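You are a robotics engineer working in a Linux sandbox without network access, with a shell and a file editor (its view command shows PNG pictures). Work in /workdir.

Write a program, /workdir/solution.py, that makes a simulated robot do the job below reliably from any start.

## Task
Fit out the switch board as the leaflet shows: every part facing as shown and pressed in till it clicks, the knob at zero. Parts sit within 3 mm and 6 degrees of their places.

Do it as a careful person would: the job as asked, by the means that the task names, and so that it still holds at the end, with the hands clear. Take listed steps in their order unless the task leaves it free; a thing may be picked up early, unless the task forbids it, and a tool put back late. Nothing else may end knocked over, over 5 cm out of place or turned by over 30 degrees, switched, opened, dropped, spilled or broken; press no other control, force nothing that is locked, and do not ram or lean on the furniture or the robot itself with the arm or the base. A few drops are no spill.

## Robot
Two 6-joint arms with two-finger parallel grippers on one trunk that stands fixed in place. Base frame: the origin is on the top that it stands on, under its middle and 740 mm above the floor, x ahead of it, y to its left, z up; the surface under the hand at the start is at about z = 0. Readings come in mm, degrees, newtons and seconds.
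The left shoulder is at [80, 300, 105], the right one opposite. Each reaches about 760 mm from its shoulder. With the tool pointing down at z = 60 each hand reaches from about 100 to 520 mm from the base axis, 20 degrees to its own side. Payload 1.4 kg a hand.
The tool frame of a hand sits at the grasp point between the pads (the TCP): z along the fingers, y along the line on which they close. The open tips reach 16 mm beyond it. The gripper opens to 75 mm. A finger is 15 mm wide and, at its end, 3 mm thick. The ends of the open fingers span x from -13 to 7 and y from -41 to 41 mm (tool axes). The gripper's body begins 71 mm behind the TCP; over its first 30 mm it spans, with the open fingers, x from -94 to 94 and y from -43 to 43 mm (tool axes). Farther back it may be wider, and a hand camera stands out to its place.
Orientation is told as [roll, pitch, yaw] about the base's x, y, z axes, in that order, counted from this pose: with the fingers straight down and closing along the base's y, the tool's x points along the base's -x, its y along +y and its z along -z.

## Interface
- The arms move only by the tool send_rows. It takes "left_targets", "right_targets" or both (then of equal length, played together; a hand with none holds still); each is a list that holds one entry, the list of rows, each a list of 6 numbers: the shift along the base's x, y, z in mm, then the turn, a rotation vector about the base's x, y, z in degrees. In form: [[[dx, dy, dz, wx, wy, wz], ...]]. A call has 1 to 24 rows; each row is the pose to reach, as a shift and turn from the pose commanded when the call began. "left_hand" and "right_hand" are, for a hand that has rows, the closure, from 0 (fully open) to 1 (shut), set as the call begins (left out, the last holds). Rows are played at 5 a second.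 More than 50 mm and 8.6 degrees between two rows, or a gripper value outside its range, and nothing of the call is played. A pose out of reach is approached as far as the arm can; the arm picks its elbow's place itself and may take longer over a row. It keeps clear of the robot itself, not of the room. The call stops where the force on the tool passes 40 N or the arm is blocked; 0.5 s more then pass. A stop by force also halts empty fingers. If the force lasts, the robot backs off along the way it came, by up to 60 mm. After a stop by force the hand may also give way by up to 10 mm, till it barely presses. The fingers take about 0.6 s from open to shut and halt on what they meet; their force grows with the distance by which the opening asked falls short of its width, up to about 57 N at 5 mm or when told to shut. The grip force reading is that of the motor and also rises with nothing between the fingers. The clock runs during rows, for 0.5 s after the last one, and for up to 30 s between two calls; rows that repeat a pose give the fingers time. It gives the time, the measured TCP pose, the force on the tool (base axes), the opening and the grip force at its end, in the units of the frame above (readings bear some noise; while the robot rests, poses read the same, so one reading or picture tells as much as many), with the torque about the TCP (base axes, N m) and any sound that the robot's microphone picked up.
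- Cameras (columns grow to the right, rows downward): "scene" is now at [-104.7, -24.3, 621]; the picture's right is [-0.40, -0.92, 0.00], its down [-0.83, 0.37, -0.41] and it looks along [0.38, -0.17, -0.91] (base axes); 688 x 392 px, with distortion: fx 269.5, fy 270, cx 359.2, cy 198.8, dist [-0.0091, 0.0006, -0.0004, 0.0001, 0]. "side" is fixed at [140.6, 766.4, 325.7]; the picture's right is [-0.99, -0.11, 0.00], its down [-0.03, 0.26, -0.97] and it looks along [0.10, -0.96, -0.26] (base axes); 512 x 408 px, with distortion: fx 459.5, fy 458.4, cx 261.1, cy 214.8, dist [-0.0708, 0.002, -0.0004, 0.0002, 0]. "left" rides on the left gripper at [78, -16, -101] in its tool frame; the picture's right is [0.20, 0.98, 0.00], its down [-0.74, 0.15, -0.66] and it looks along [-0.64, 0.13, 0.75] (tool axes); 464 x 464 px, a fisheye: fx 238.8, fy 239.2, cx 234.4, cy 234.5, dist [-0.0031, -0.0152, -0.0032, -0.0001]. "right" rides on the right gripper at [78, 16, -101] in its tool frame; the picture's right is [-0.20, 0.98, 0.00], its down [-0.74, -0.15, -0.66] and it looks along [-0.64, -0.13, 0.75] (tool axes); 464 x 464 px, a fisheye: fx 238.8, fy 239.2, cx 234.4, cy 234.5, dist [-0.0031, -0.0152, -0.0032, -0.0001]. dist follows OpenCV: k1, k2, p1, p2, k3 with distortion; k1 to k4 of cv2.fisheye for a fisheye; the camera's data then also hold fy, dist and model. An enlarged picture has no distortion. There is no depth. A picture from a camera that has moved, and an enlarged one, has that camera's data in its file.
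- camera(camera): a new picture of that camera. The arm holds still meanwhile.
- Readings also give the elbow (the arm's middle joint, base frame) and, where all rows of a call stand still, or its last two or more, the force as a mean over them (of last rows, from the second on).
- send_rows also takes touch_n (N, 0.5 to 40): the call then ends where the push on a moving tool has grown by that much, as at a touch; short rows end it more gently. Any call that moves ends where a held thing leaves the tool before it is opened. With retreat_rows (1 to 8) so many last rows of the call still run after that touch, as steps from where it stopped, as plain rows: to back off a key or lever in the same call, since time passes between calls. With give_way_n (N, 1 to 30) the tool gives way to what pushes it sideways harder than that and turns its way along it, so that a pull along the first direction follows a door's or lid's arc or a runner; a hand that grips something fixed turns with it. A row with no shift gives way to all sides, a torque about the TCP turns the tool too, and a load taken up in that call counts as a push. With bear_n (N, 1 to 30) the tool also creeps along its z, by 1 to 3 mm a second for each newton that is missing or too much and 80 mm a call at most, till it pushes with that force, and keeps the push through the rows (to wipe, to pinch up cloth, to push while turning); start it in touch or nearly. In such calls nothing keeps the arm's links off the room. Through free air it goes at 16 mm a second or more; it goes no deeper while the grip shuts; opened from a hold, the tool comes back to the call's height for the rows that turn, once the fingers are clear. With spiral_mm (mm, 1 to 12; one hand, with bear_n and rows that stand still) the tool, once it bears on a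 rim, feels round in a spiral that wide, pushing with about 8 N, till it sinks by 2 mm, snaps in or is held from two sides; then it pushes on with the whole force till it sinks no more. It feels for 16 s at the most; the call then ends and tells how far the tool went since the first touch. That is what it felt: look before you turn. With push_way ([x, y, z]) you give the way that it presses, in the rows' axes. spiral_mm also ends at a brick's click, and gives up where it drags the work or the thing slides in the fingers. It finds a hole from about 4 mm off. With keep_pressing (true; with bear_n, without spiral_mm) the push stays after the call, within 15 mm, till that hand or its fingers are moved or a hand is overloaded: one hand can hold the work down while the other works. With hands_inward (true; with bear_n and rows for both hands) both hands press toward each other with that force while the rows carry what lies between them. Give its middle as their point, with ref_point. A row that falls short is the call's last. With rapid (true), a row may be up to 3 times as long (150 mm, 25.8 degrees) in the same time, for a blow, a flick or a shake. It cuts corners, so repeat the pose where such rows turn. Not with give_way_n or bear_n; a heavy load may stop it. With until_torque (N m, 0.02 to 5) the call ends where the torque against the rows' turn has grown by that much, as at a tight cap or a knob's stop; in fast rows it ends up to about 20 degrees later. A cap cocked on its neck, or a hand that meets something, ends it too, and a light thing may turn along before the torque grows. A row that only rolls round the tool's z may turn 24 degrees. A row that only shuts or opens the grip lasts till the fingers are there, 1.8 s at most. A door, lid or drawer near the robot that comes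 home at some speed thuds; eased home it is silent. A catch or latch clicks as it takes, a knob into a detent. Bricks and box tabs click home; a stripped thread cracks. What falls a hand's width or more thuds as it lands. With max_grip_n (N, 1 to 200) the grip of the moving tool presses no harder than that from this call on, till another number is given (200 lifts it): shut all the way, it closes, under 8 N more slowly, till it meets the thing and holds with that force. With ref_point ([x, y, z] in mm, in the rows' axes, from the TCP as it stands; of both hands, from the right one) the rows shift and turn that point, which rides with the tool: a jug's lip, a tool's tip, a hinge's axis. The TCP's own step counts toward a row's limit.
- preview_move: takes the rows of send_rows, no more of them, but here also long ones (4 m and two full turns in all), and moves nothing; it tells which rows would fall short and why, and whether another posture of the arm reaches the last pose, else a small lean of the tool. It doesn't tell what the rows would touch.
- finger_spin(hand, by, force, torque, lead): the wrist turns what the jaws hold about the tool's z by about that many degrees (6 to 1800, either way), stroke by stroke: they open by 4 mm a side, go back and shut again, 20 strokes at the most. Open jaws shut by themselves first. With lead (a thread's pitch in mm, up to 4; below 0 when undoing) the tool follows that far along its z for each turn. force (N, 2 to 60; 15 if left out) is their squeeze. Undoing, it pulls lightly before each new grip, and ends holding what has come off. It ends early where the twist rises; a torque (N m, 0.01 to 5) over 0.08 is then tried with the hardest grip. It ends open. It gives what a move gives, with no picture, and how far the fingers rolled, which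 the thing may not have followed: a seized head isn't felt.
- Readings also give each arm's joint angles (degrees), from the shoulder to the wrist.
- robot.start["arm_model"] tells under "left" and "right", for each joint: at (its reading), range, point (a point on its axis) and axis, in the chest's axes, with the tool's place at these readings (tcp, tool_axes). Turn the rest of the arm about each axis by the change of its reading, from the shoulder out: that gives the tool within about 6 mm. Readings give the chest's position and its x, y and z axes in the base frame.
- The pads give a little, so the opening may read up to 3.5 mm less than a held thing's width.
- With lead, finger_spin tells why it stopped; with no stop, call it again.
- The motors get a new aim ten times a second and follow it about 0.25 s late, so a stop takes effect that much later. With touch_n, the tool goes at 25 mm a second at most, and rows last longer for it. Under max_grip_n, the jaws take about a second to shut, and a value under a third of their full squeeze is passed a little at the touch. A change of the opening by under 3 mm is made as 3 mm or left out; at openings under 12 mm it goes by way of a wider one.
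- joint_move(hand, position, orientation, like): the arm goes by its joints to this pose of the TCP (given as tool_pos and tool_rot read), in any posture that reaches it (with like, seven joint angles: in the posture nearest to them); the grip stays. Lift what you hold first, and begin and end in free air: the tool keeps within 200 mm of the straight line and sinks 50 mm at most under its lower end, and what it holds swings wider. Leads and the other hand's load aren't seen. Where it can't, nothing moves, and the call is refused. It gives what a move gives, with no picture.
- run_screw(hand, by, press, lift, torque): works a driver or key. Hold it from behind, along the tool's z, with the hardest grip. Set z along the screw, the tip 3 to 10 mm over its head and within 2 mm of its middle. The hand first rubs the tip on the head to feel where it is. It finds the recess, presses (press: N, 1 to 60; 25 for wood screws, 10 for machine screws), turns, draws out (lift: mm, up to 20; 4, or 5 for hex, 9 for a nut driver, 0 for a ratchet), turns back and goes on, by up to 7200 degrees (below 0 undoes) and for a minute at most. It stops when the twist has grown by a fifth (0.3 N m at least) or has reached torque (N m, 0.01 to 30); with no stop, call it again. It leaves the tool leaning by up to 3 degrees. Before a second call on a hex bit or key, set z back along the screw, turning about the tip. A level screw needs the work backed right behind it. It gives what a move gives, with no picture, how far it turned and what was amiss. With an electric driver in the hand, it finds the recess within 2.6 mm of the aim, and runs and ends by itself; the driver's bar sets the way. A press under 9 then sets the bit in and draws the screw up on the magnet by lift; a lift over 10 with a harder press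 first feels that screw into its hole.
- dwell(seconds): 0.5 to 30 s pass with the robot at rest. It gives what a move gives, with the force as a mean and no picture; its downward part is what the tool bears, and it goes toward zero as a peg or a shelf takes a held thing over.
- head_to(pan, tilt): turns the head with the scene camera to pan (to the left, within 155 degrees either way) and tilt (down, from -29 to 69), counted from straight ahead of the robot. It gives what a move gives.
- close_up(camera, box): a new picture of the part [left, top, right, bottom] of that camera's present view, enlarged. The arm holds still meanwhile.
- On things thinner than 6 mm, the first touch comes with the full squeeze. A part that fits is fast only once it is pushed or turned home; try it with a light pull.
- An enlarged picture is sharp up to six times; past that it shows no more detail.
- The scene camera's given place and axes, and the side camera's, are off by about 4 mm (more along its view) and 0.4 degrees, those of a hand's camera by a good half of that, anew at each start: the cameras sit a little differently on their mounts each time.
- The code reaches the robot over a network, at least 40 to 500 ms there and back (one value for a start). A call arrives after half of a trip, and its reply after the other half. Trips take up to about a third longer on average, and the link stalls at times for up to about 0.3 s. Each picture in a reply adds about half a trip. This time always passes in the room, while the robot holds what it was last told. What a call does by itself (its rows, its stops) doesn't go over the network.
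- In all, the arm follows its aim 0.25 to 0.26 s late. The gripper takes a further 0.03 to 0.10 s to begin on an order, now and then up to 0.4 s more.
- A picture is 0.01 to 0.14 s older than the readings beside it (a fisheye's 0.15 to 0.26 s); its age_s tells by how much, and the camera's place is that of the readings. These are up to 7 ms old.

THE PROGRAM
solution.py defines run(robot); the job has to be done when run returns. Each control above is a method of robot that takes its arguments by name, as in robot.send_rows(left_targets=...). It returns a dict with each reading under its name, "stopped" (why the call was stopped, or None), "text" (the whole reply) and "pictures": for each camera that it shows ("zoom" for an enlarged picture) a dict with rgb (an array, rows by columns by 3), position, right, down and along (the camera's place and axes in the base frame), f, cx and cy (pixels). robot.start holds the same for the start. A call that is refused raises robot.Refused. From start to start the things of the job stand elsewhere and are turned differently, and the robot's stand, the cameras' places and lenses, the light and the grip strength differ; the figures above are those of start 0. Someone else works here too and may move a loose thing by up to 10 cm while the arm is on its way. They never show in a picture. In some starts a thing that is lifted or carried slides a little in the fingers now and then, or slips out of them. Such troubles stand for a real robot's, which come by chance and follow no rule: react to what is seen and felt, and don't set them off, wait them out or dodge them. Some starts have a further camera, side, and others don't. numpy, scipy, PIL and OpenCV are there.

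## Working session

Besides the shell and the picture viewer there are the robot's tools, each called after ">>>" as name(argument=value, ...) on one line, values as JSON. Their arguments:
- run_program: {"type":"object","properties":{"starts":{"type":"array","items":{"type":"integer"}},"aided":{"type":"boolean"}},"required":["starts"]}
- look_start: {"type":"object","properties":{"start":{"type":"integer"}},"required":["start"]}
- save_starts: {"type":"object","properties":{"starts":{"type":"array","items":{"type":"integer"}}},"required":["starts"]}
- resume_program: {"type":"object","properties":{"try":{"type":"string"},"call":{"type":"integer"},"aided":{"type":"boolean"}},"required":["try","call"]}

Start 0 reads:
t: 0.0
left_tool_pos: [398.0, 293.1, 112.0]
left_tool_rot: [-0.8, 0.5, 0.2]
left_wrist_force: [-0.6, -0.2, 0.1]
left_wrist_torque: [-0.01, -0.01, 0.0]
left_width: 75.0
left_gripper_force: 0.0
left_joint angles: [0.7, 25.1, 0.0, 76.8, 78.5, 89.2, 0.9]
left_elbow: [192.1, 297.9, 344.1]
right_tool_pos: [398.4, -293.1, 121.0]
right_tool_rot: [0.9, 1.1, -0.3]
right_wrist_force: [-0.2, -0.2, -0.2]
right_wrist_torque: [0.0, 0.0, 0.01]
right_width: 75.0
right_gripper_force: 0.0
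right_joint angles: [0.6, 25.9, 0.0, 73.8, 81.3, 89.1, 0.9]
right_elbow: [194.8, -299.0, 343.0]
chest position: [-0.1, -0.0, 104.9]
chest axes: [[1.0, 0.0, 0.0], [0.0, 1.0, 0.0], [0.0, 0.0, 1.0]]
head pan, tilt: [-23.8, 65.7]
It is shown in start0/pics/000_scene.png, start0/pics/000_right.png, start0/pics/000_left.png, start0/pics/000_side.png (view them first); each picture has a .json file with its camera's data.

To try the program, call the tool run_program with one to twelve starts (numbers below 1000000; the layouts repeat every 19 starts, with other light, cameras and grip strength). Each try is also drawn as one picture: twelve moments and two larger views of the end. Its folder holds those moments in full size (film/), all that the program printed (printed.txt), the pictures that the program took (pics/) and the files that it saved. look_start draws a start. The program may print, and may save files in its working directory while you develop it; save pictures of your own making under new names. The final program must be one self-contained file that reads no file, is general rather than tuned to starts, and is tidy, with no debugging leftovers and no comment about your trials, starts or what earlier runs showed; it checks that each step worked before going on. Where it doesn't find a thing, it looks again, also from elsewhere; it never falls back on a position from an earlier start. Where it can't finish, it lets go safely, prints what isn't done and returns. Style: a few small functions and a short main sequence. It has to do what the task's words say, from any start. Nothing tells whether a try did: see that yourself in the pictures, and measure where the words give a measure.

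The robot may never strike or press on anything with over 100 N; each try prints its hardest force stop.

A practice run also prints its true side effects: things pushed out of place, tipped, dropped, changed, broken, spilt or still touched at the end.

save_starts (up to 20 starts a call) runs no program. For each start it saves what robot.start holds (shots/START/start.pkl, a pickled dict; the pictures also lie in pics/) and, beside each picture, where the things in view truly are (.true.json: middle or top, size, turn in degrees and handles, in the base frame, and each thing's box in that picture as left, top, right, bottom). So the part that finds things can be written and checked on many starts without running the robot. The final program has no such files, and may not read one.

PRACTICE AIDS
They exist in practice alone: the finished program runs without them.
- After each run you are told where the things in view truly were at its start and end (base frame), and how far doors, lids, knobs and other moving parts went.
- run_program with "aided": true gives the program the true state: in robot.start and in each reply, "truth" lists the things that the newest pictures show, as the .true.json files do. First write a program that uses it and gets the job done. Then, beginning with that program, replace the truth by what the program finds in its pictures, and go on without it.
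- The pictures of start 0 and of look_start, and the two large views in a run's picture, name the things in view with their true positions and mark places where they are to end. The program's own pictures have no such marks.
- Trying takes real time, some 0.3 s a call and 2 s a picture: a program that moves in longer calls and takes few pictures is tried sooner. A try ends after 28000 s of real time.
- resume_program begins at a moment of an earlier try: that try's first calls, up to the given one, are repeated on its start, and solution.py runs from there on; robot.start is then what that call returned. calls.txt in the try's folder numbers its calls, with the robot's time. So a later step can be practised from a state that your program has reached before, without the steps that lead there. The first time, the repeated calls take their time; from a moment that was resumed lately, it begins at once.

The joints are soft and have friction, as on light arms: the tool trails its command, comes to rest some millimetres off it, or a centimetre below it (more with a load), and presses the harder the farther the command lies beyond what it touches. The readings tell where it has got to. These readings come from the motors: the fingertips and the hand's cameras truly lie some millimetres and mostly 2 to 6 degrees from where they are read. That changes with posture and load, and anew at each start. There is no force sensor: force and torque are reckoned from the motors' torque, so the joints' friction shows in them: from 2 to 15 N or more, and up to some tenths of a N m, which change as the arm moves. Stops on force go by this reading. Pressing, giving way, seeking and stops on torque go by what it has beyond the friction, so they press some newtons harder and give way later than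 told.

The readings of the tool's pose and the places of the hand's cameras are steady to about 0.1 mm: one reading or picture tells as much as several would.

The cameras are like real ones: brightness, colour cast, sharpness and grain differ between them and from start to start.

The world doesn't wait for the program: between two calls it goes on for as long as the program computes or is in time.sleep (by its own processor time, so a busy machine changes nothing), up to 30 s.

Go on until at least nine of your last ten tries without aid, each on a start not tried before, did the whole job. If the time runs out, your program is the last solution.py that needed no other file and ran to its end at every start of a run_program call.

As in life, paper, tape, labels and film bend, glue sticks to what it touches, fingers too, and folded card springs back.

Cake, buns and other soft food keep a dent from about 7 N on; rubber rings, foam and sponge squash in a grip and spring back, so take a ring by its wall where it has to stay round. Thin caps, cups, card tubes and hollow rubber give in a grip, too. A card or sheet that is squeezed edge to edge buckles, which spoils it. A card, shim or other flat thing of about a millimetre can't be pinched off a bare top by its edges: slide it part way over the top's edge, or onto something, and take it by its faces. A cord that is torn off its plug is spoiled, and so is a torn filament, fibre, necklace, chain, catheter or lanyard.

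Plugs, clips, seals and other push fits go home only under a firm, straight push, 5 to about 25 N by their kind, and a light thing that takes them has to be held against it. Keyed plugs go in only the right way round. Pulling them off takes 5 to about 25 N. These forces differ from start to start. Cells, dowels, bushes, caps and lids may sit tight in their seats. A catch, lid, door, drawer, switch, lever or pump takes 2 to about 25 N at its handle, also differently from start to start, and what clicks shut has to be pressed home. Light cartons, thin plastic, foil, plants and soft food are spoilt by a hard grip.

```bash
cd /workdir; ls -laR . | head -50; for f in start0/pics/*.json; do echo $f; cat $f; echo; done; nproc; python3 -c "import cv2, scipy, numpy; print(cv2.__version__, scipy.__version__, numpy.__version__)"
```

```text
.:
total 16
drwxr-xr-x  4 agent agent 4096 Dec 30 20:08 .
drwxr-xr-x 22 root  root  4096 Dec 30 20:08 ..
drwxr-xr-x  2 agent agent 4096 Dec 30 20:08 pics
drwxr-xr-x  3 agent agent 4096 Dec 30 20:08 start0

./pics:
total 8
drwxr-xr-x 2 agent agent 4096 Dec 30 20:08 .
drwxr-xr-x 4 agent agent 4096 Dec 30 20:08 ..

./start0:
total 12
drwxr-xr-x 3 agent agent 4096 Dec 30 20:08 .
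drwxr-xr-x 4 agent agent 4096 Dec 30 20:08 ..
drwxr-xr-x 2 agent agent 4096 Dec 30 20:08 pics

./start0/pics:
total 1384
drwxr-xr-x 2 agent agent   4096 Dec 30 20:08 .
drwxr-xr-x 3 agent agent   4096 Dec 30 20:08 ..
-rw-r--r-- 1 agent agent    273 Jan  1  1970 000_left.json
-rw-r--r-- 1 agent agent 300521 Jan  1  1970 000_left.png
-rw-r--r-- 1 agent agent    274 Jan  1  1970 000_right.json
-rw-r--r-- 1 agent agent 347480 Jan  1  1970 000_right.png
-rw-r--r-- 1 agent agent    276 Jan  1  1970 000_scene.json
-rw-r--r-- 1 agent agent 430905 Jan  1  1970 000_scene.png
-rw-r--r-- 1 agent agent    274 Jan  1  1970 000_side.json
-rw-r--r-- 1 agent agent 303348 Jan  1  1970 000_side.png
start0/pics/000_left.json
{"position": [321.4, 277.4, 214.4], "right": [-0.2075, 0.9782, -0.0105], "down": [0.744, 0.1648, 0.6476], "along": [0.6351, 0.1266, -0.762], "f": 238.8, "cx": 234.4, "cy": 234.5, "fy": 239.2, "dist": [-0.0031, -0.0152, -0.0032, -0.0001], "model": "fisheye", "age_s": 0.182}
start0/pics/000_right.json
{"position": [322.1, -278.1, 223.4], "right": [0.2069, 0.9783, 0.0123], "down": [0.75, -0.1667, 0.6401], "along": [0.6283, -0.1233, -0.7681], "f": 238.8, "cx": 234.4, "cy": 234.5, "fy": 239.2, "dist": [-0.0031, -0.0152, -0.0032, -0.0001], "model": "fisheye", "age_s": 0.258}
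start0/pics/000_scene.json
{"position": [-104.7, -24.3, 621.0], "right": [-0.4028, -0.9153, 0.0], "down": [-0.8341, 0.3671, -0.4118], "along": [0.3769, -0.1659, -0.9113], "f": 269.5, "cx": 359.2, "cy": 198.8, "fy": 270.0, "dist": [-0.0091, 0.0006, -0.0004, 0.0001, 0], "model": "radial", "age_s": 0.036}
start0/pics/000_side.json
{"position": [140.6, 766.4, 325.7], "right": [-0.9941, -0.1083, 0.0], "down": [-0.0281, 0.2579, -0.9658], "along": [0.1046, -0.9601, -0.2594], "f": 459.5, "cx": 261.1, "cy": 214.8, "fy": 458.4, "dist": [-0.0708, 0.002, -0.0004, 0.0002, 0], "model": "radial", "age_s": 0.047}
2
4.12.0 1.16.1 2.3.5
```

View /workdir/start0/pics/000_scene.png

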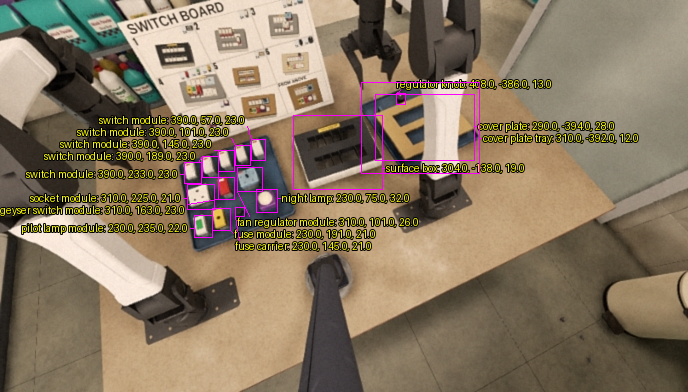

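View /workdir/start0/pics/000_right.png

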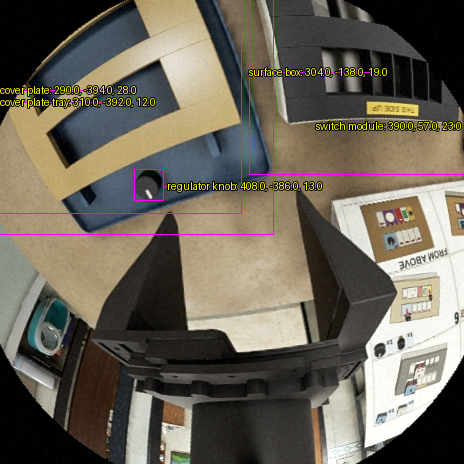

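View /workdir/start0/pics/000_left.png

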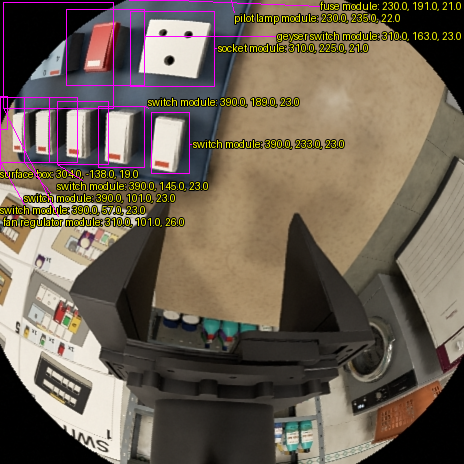

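View /workdir/start0/pics/000_side.png

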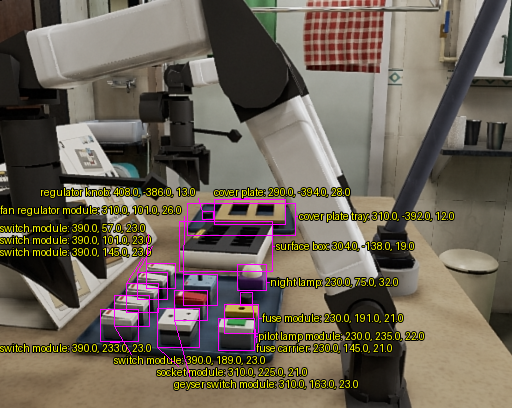

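>>> save_starts(starts=[0,1,2,3,4,5,6,7,8,9,10,11,12,13,14,15,16,17,18])

```text
shots/0: start.pkl, pics/000_scene.true.json, pics/000_right.true.json, pics/000_left.true.json, pics/000_side.true.json
shots/1: start.pkl, pics/000_scene.true.json, pics/000_right.true.json, pics/000_left.true.json, pics/000_side.true.json
shots/2: start.pkl, pics/000_scene.true.json, pics/000_right.true.json, pics/000_left.true.json, pics/000_side.true.json
shots/3: start.pkl, pics/000_scene.true.json, pics/000_right.true.json, pics/000_left.true.json, pics/000_side.true.json
shots/4: start.pkl, pics/000_scene.true.json, pics/000_right.true.json, pics/000_left.true.json, pics/000_side.true.json
shots/5: start.pkl, pics/000_scene.true.json, pics/000_right.true.json, pics/000_left.true.json, pics/000_side.true.json
shots/6: start.pkl, pics/000_scene.true.json, pics/000_right.true.json, pics/000_left.true.json, pics/000_side.true.json
shots/7: start.pkl, pics/000_scene.true.json, pics/000_right.true.json, pics/000_left.true.json, pics/000_side.true.json
shots/8: start.pkl, pics/000_scene.true.json, pics/000_right.true.json, pics/000_left.true.json, pics/000_side.true.json
shots/9: start.pkl, pics/000_scene.true.json, pics/000_right.true.json, pics/000_left.true.json, pics/000_side.true.json
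shots/10: start.pkl, pics/000_scene.true.json, pics/000_right.true.json, pics/000_left.true.json, pics/000_side.true.json
shots/11: start.pkl, pics/000_scene.true.json, pics/000_right.true.json, pics/000_left.true.json, pics/000_side.true.json
shots/12: start.pkl, pics/000_scene.true.json, pics/000_right.true.json, pics/000_left.true.json, pics/000_side.true.json
shots/13: start.pkl, pics/000_scene.true.json, pics/000_right.true.json, pics/000_left.true.json, pics/000_side.true.json
shots/14: start.pkl, pics/000_scene.true.json, pics/000_right.true.json, pics/000_left.true.json, pics/000_side.true.json
shots/15: start.pkl, pics/000_scene.true.json, pics/000_right.true.json, pics/000_left.true.json, pics/000_side.true.json
shots/16: start.pkl, pics/000_scene.true.json, pics/000_right.true.json, pics/000_left.true.json, pics/000_side.true.json
shots/17: start.pkl, pics/000_scene.true.json, pics/000_right.true.json, pics/000_left.true.json, pics/000_side.true.json
shots/18: start.pkl, pics/000_scene.true.json, pics/000_right.true.json, pics/000_left.true.json, pics/000_side.true.json
```

```bash
cd /workdir; cat > solution.py <<'EOF'
import numpy as np
from PIL import Image
def run(robot):
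    print({k:v for k,v in robot.start.items() if k!='pictures'})
    r=robot.close_up(camera='scene', box=[115,0,345,130])
    print(r['text'])
    print({k:v for k,v in r['pictures']['zoom'].items() if k!='rgb'}, r['pictures']['zoom']['rgb'].shape)
    r=robot.head_to(pan=0,tilt=45)
    print(r['text'])
    print(r['pictures'].keys())
    r=robot.camera(camera='scene')
    print(r['text'])
EOF
```

```text
(no output)
```

>>> run_program(starts=[0], aided=true)

```text
start 0: the program ran to its end; ended at 2 s after 3 calls; force stops 0; side effects: none; picture: runs/002_start0/film.png
truly, at the start (base frame, mm): surface box middle [304.0, -138.0, 19.0], turned -93.0 degrees; switch module middle [390.0, 233.0, 23.0], turned -90.0 degrees; switch module middle [390.0, 189.0, 23.0], turned -90.0 degrees; switch module middle [390.0, 145.0, 23.0], turned -90.0 degrees; switch module middle [390.0, 101.0, 23.0], turned -90.0 degrees; switch module middle [390.0, 57.0, 23.0], turned -90.0 degrees; fan regulator module middle [310.0, 101.0, 26.0], turned -90.0 degrees; socket module middle [310.0, 225.0, 21.0], turned -90.0 degrees; fuse module middle [230.0, 191.0, 21.0], turned -90.0 degrees; pilot lamp module middle [230.0, 235.0, 22.0], turned -90.0 degrees; geyser switch module middle [310.0, 163.0, 23.0], turned -90.0 degrees; cover plate middle [290.0, -394.0, 28.0], turned -86.0 degrees; regulator knob middle [408.0, -386.0, 13.0], turned -86.0 degrees; fuse carrier middle [230.0, 145.0, 21.0], turned -90.0 degrees; night lamp middle [230.0, 75.0, 32.0], turned -90.0 degrees; cover plate tray middle [310.0, -392.0, 12.0], turned -86.0 degrees
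truly, at the end (base frame, mm): surface box middle [304.0, -138.0, 19.0], turned -93.0 degrees; switch module middle [390.0, 233.0, 23.0], turned -90.0 degrees; switch module middle [390.0, 189.0, 23.0], turned -90.0 degrees; switch module middle [390.0, 145.0, 23.0], turned -90.0 degrees; switch module middle [390.0, 101.0, 23.0], turned -90.0 degrees; switch module middle [390.0, 57.0, 23.0], turned -90.0 degrees; fan regulator module middle [310.0, 101.0, 26.0], turned -90.0 degrees; socket module middle [310.0, 225.0, 21.0], turned -90.0 degrees; fuse module middle [230.0, 191.0, 21.0], turned -90.0 degrees; pilot lamp module middle [230.0, 235.0, 22.0], turned -90.0 degrees; geyser switch module middle [310.0, 163.0, 23.0], turned -90.0 degrees; cover plate middle [290.0, -394.0, 28.0], turned -86.0 degrees; regulator knob middle [408.0, -386.0, 13.0], turned -86.0 degrees; fuse carrier middle [230.0, 145.0, 21.0], turned -90.0 degrees; night lamp middle [230.0, 75.0, 32.0], turned -90.0 degrees; cover plate tray middle [310.0, -392.0, 12.0], turned -86.0 degrees
], 'yaw': -86.0, 'tilt': 0, 'foot_top_z': [0.0, 24.0]}], 'arm_model': {'left': {'at': [0.7, 25.15, 0.01, 76.84, 78.54, 89.23, 0.87], 'range': [[-148.0, 173.0], [-88.0, 118.0], [0.0, 0.0], [2.0, 175.0], [-88.0, 88.0], [2.0, 178.0], [-118.0, 118.0]], 'point': [[60.0, 300.0, -40.9], [80.0, 299.7, 0.0], [80.0, 299.7, 0.0], [192.2, 298.4, 239.0], [444.3, 295.3, 246.8], [483.1, 294.9, 172.5], [443.3, 294.9, 137.5]], 'axis': [[0.0, 0.0, -1.0], [0.0121, 0.9999, 0.0], [0.0, 0.0, 0.0], [0.0121, 0.9999, 0.0], [0.0121, 0.9999, 0.0], [0.9999, -0.0121, -0.0093], [0.0094, 0.0134, 0.9999]], 'slides': [False, False, False, False, False, False, False], 'tcp': [398.0, 293.0, 7.0], 'tool_axes': [[-1.0, -0.0031, 0.0095], [-0.0032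, 0.9999, -0.0134], [-0.0094, -0.0134, -0.9999]]}, 'right': {'at': [0.59, 25.88, 0.0, 73.84, 81.33, 89.09, 0.89], 'range': [[-148.0, 173.0], [-88.0, 118.0], [0.0, 0.0], [2.0, 175.0], [-88.0, 88.0], [2.0, 178.0], [-118.0, 118.0]], 'point': [[60.0, -300.0, -40.9], [80.0, -299.8, 0.0], [80.0, -299.8, 0.0], [195.2, -298.6, 237.6], [446.8, -296.0, 255.3], [485.0, -295.6, 180.6], [444.8, -295.5, 146.1]], 'axis': [[0.0, 0.0, 1.0], [-0.0103, 0.9999, 0.0], [0.0, 0.0, 0.0], [-0.0103, 0.9999, 0.0], [-0.0103, 0.9999, 0.0], [-0.9998, -0.0103, 0.0183], [-0.0185, 0.0158, -0.9997]], 'slides': [False, False, False, False, False, False, False], 'tcp': [398.4, -293.2, 15.9], 'tool_axes': [[-0.9998, 0.0052, 0.0186], [0.0055, 0.9999, 0.0157], [-0.0185, 0.0158, -0.9997]]}}}
2.95 times; it has an f, cx and cy of its own
{'position': array([-104.7,  -24.3,  621. ]), 'right': array([-0.4028, -0.9153,  0.    ]), 'down': array([-0.8341,  0.3671, -0.4118]), 'along': array([ 0.3769, -0.1659, -0.9113]), 'f': 794.4, 'cx': 728.8, 'cy': 590.8, 'age_s': 0.039} (389, 688, 3)
t: 1.5
left_tool_pos: [398.0, 293.1, 112.0]
left_tool_rot: [-0.8, 0.5, 0.2]
left_wrist_force: [-0.3, -0.8, -0.1]
left_wrist_torque: [-0.02, -0.02, -0.01]
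left_width: 75.0
left_gripper_force: 0.1
left_joint angles: [0.7, 25.1, 0.0, 76.8, 78.5, 89.2, 0.9]
left_elbow: [192.1, 297.9, 344.1]
right_tool_pos: [398.4, -293.1, 121.0]
right_tool_rot: [0.9, 1.1, -0.3]
right_wrist_force: [0.1, -0.4, -0.1]
right_wrist_torque: [-0.03, 0.03, -0.02]
right_width: 75.0
right_gripper_force: 0.1
right_joint angles: [0.6, 25.9, 0.0, 73.8, 81.3, 89.1, 0.9]
right_elbow: [194.8, -299.0, 343.0]
chest position: [-0.1, -0.0, 104.9]
chest axes: [[1.0, 0.0, 0.0], [0.0, 1.0, 0.0], [0.0, 0.0, 1.0]]
head pan, tilt: [0.1, 45.0]
dict_keys([])
taken
```

```bash
cd /workdir; ls -R runs | head -50; cat runs/002_start0/printed.txt | head -c 9000; echo; cat shots/0/pics/000_scene.true.json
```

```text
runs:
002_start0

runs/002_start0:
calls.txt
film
film.png
pics
printed.txt
solution.py

runs/002_start0/film:
00_0s.png
01_0s.png
02_0s.png
03_2s.png
04_2s.png
05_2s.png
06_2s.png
07_2s.png
08_2s.png
09_2s.png
10_2s.png
11_2s.png

runs/002_start0/pics:
000_left.json
000_left.png
000_right.json
000_right.png
000_scene.json
000_scene.png
000_side.json
000_side.png
001_zoom.json
001_zoom.png
003_scene.json
003_scene.png
{'stopped': None, 'text': 't: 0.0\nleft_tool_pos: [398.0, 293.1, 112.0]\nleft_tool_rot: [-0.8, 0.5, 0.2]\nleft_wrist_force: [-0.6, -0.2, 0.1]\nleft_wrist_torque: [-0.01, -0.01, 0.0]\nleft_width: 75.0\nleft_gripper_force: 0.0\nleft_joint angles: [0.7, 25.1, 0.0, 76.8, 78.5, 89.2, 0.9]\nleft_elbow: [192.1, 297.9, 344.1]\nright_tool_pos: [398.4, -293.1, 121.0]\nright_tool_rot: [0.9, 1.1, -0.3]\nright_wrist_force: [-0.2, -0.2, -0.2]\nright_wrist_torque: [0.0, 0.0, 0.01]\nright_width: 75.0\nright_gripper_force: 0.0\nright_joint angles: [0.6, 25.9, 0.0, 73.8, 81.3, 89.1, 0.9]\nright_elbow: [194.8, -299.0, 343.0]\nchest position: [-0.1, -0.0, 104.9]\nchest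 axes: [[1.0, 0.0, 0.0], [0.0, 1.0, 0.0], [0.0, 0.0, 1.0]]\nhead pan, tilt: [-23.8, 65.7]', 't': 0.0, 'left_tool_pos': [398.0, 293.1, 112.0], 'left_tool_rot': [-0.8, 0.5, 0.2], 'left_wrist_force': [-0.6, -0.2, 0.1], 'left_wrist_torque': [-0.01, -0.01, 0.0], 'left_width': 75.0, 'left_gripper_force': 0.0, 'left_joint angles': [0.7, 25.1, 0.0, 76.8, 78.5, 89.2, 0.9], 'left_elbow': [192.1, 297.9, 344.1], 'right_tool_pos': [398.4, -293.1, 121.0], 'right_tool_rot': [0.9, 1.1, -0.3], 'right_wrist_force': [-0.2, -0.2, -0.2], 'right_wrist_torque': [0.0, 0.0, 0.01], 'right_width': 75.0, 'right_gripper_force': 0.0, 'right_joint angles': [0.6, 25.9, 0.0, 73.8, 81.3, 89.1, 0.9], 'right_elbow': [194.8, -299.0, 343.0], 'chest position': [-0.1, -0.0, 104.9], 'chest axes': [[1.0, 0.0, 0.0], [0.0, 1.0, 0.0], [0.0, 0.0, 1.0]], 'head pan, tilt': [-23.8, 65.7], 'truth': [{'name': 'surface box', 'centre': [304.0, -138.0, 19.0], 'size': [204.0, 154.0, 38.0], 'yaw': -93.0, 'tilt': 0, 'foot_top_z': [0.0, 38.0]}, {'name': 'switch module', 'centre': [390.0, 233.0, 23.0], 'size': [22.0, 44.0, 38.0], 'yaw': -90.0, 'tilt': 0, 'foot_top_z': [4.0, 42.0]}, {'name': 'switch module', 'centre': [390.0, 189.0, 23.0], 'size': [22.0, 44.0, 38.0], 'yaw': -90.0, 'tilt': 0, 'foot_top_z': [4.0, 42.0]}, {'name': 'switch module', 'centre': [390.0, 145.0, 23.0], 'size': [22.0, 44.0, 38.0], 'yaw': -90.0, 'tilt': 0, 'foot_top_z': [4.0, 42.0]}, {'name': 'switch module', 'centre': [390.0, 101.0, 23.0], 'size': [22.0, 44.0, 38.0], 'yaw': -90.0, 'tilt': 0, 'foot_top_z': [4.0, 42.0]}, {'name': 'switch module', 'centre': [390.0, 57.0, 23.0], 'size': [22.0, 44.0, 38.0], 'yaw': -90.0, 'tilt': 0, 'foot_top_z': [4.0, 42.0]}, {'name': 'fan regulator module', 'centre': [310.0, 101.0, 26.0], 'size': [44.0, 44.0, 43.0], 'yaw': -90.0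, 'tilt': 0, 'foot_top_z': [4.0, 47.0]}, {'name': 'socket module', 'centre': [310.0, 225.0, 21.0], 'size': [44.0, 44.0, 33.0], 'yaw': -90.0, 'tilt': 0, 'foot_top_z': [4.0, 37.0]}, {'name': 'fuse module', 'centre': [230.0, 191.0, 21.0], 'size': [22.0, 44.0, 33.0], 'yaw': -90.0, 'tilt': 0, 'foot_top_z': [4.0, 37.0]}, {'name': 'pilot lamp module', 'centre': [230.0, 235.0, 22.0], 'size': [22.0, 44.0, 36.0], 'yaw': -90.0, 'tilt': 0, 'foot_top_z': [4.0, 40.0]}, {'name': 'geyser switch module', 'centre': [310.0, 163.0, 23.0], 'size': [22.0, 44.0, 38.0], 'yaw': -90.0, 'tilt': 0, 'foot_top_z': [4.0, 42.0]}, {'name': 'cover plate', 'centre': [290.0, -394.0, 28.0], 'size': [220.0, 170.0, 8.0], 'yaw': -86.0, 'tilt': 0, 'foot_top_z': [24.0, 32.0]}, {'name': 'regulator knob', 'centre': [408.0, -386.0, 13.0], 'size': [27.0, 27.0, 17.0], 'yaw': -86.0, 'tilt': 0, 'foot_top_z': [4.0, 21.0]}, {'name': 'fuse carrier', 'centre': [230.0, 145.0, 21.0], 'size': [17.0, 17.0, 30.0], 'yaw': -90.0, 'tilt': 0, 'foot_top_z': [6.0, 36.0]}, {'name': 'night lamp', 'centre': [230.0, 75.0, 32.0], 'size': [40.0, 42.0, 51.0], 'yaw': -90.0, 'tilt': 0, 'foot_top_z': [6.0, 57.0]}, {'name': 'cover plate tray', 'centre': [310.0, -392.0, 12.0], 'size': [250.0, 260.0, 24.0], 'yaw': -86.0, 'tilt': 0, 'foot_top_z': [0.0, 24.0]}], 'arm_model': {'left': {'at': [0.7, 25.15, 0.01, 76.84, 78.54, 89.23, 0.87], 'range': [[-148.0, 173.0], [-88.0, 118.0], [0.0, 0.0], [2.0, 175.0], [-88.0, 88.0], [2.0, 178.0], [-118.0, 118.0]], 'point': [[60.0, 300.0, -40.9], [80.0, 299.7, 0.0], [80.0, 299.7, 0.0], [192.2, 298.4, 239.0], [444.3, 295.3, 246.8], [483.1, 294.9, 172.5], [443.3, 294.9, 137.5]], 'axis': [[0.0, 0.0, -1.0], [0.0121, 0.9999, 0.0], [0.0, 0.0, 0.0], [0.0121, 0.9999, 0.0], [0.0121, 0.9999, 0.0], [0.9999, -0.0121, -0.0093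], [0.0094, 0.0134, 0.9999]], 'slides': [False, False, False, False, False, False, False], 'tcp': [398.0, 293.0, 7.0], 'tool_axes': [[-1.0, -0.0031, 0.0095], [-0.0032, 0.9999, -0.0134], [-0.0094, -0.0134, -0.9999]]}, 'right': {'at': [0.59, 25.88, 0.0, 73.84, 81.33, 89.09, 0.89], 'range': [[-148.0, 173.0], [-88.0, 118.0], [0.0, 0.0], [2.0, 175.0], [-88.0, 88.0], [2.0, 178.0], [-118.0, 118.0]], 'point': [[60.0, -300.0, -40.9], [80.0, -299.8, 0.0], [80.0, -299.8, 0.0], [195.2, -298.6, 237.6], [446.8, -296.0, 255.3], [485.0, -295.6, 180.6], [444.8, -295.5, 146.1]], 'axis': [[0.0, 0.0, 1.0], [-0.0103, 0.9999, 0.0], [0.0, 0.0, 0.0], [-0.0103, 0.9999, 0.0], [-0.0103, 0.9999, 0.0], [-0.9998, -0.0103, 0.0183], [-0.0185, 0.0158, -0.9997]], 'slides': [False, False, False, False, False, False, False], 'tcp': [398.4, -293.2, 15.9], 'tool_axes': [[-0.9998, 0.0052, 0.0186], [0.0055, 0.9999, 0.0157], [-0.0185, 0.0158, -0.9997]]}}}
2.95 times; it has an f, cx and cy of its own
{'position': array([-104.7,  -24.3,  621. ]), 'right': array([-0.4028, -0.9153,  0.    ]), 'down': array([-0.8341,  0.3671, -0.4118]), 'along': array([ 0.3769, -0.1659, -0.9113]), 'f': 794.4, 'cx': 728.8, 'cy': 590.8, 'age_s': 0.039} (389, 688, 3)
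t: 1.5
left_tool_pos: [398.0, 293.1, 112.0]
left_tool_rot: [-0.8, 0.5, 0.2]
left_wrist_force: [-0.3, -0.8, -0.1]
left_wrist_torque: [-0.02, -0.02, -0.01]
left_width: 75.0
left_gripper_force: 0.1
left_joint angles: [0.7, 25.1, 0.0, 76.8, 78.5, 89.2, 0.9]
left_elbow: [192.1, 297.9, 344.1]
right_tool_pos: [398.4, -293.1, 121.0]
right_tool_rot: [0.9, 1.1, -0.3]
right_wrist_force: [0.1, -0.4, -0.1]
right_wrist_torque: [-0.03, 0.03, -0.02]
right_width: 75.0
right_gripper_force: 0.1
right_joint angles: [0.6, 25.9, 0.0, 73.8, 81.3, 89.1, 0.9]
right_elbow: [194.8, -299.0, 343.0]
chest position: [-0.1, -0.0, 104.9]
chest axes: [[1.0, 0.0, 0.0], [0.0, 1.0, 0.0], [0.0, 0.0, 1.0]]
head pan, tilt: [0.1, 45.0]
dict_keys([])
taken

{"time_s": 0.0, "things": [{"name": "surface box", "centre": [304.0, -138.0, 19.0], "size": [204.0, 154.0, 38.0], "yaw": -93.0, "tilt": 0, "foot_top_z": [0.0, 38.0], "box": [293, 115, 382, 189]}, {"name": "switch module", "centre": [390.0, 233.0, 23.0], "size": [22.0, 44.0, 38.0], "yaw": -90.0, "tilt": 0, "foot_top_z": [4.0, 42.0], "box": [184, 162, 201, 183]}, {"name": "switch module", "centre": [390.0, 189.0, 23.0], "size": [22.0, 44.0, 38.0], "yaw": -90.0, "tilt": 0, "foot_top_z": [4.0, 42.0], "box": [202, 156, 218, 177]}, {"name": "switch module", "centre": [390.0, 145.0, 23.0], "size": [22.0, 44.0, 38.0], "yaw": -90.0, "tilt": 0, "foot_top_z": [4.0, 42.0], "box": [218, 150, 234, 171]}, {"name": "switch module", "centre": [390.0, 101.0, 23.0], "size": [22.0, 44.0, 38.0], "yaw": -90.0, "tilt": 0, "foot_top_z": [4.0, 42.0], "box": [235, 145, 250, 165]}, {"name": "switch module", "centre": [390.0, 57.0, 23.0], "size": [22.0, 44.0, 38.0], "yaw": -90.0, "tilt": 0, "foot_top_z": [4.0, 42.0], "box": [251, 139, 265, 160]}, {"name": "fan regulator module", "centre":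 [310.0, 101.0, 26.0], "size": [44.0, 44.0, 43.0], "yaw": -90.0, "tilt": 0, "foot_top_z": [4.0, 47.0], "box": [237, 167, 262, 191]}, {"name": "socket module", "centre": [310.0, 225.0, 21.0], "size": [44.0, 44.0, 33.0], "yaw": -90.0, "tilt": 0, "foot_top_z": [4.0, 37.0], "box": [187, 184, 214, 209]}, {"name": "fuse module", "centre": [230.0, 191.0, 21.0], "size": [22.0, 44.0, 33.0], "yaw": -90.0, "tilt": 0, "foot_top_z": [4.0, 37.0], "box": [212, 208, 230, 230]}, {"name": "pilot lamp module", "centre": [230.0, 235.0, 22.0], "size": [22.0, 44.0, 36.0], "yaw": -90.0, "tilt": 0, "foot_top_z": [4.0, 40.0], "box": [194, 215, 212, 237]}, {"name": "geyser switch module", "centre": [310.0, 163.0, 23.0], "size": [22.0, 44.0, 38.0], "yaw": -90.0, "tilt": 0, "foot_top_z": [4.0, 42.0], "box": [218, 177, 234, 199]}, {"name": "cover plate", "centre": [290.0, -394.0, 28.0], "size": [220.0, 170.0, 8.0], "yaw": -86.0, "tilt": 0, "foot_top_z": [24.0, 32.0], "box": [375, 94, 474, 160]}, {"name": "regulator knob", "centre": [408.0, -386.0, 13.0], "size": [27.0, 27.0, 17.0], "yaw": -86.0, "tilt": 0, "foot_top_z": [4.0, 21.0], "box": [396, 93, 405, 104]}, {"name": "fuse carrier", "centre": [230.0, 145.0, 21.0], "size": [17.0, 17.0, 30.0], "yaw": -90.0, "tilt": 0, "foot_top_z": [6.0, 36.0], "box": [235, 207, 244, 216]}, {"name": "night lamp", "centre": [230.0, 75.0, 32.0], "size": [40.0, 42.0, 51.0], "yaw": -90.0, "tilt": 0, "foot_top_z": [6.0, 57.0], "box": [256, 189, 277, 212]}, {"name": "cover plate tray", "centre": [310.0, -392.0, 12.0], "size": [250.0, 260.0, 24.0], "yaw": -86.0, "tilt": 0, "foot_top_z": [0.0, 24.0], "box": [361, 82, 479, 173]}]}
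```

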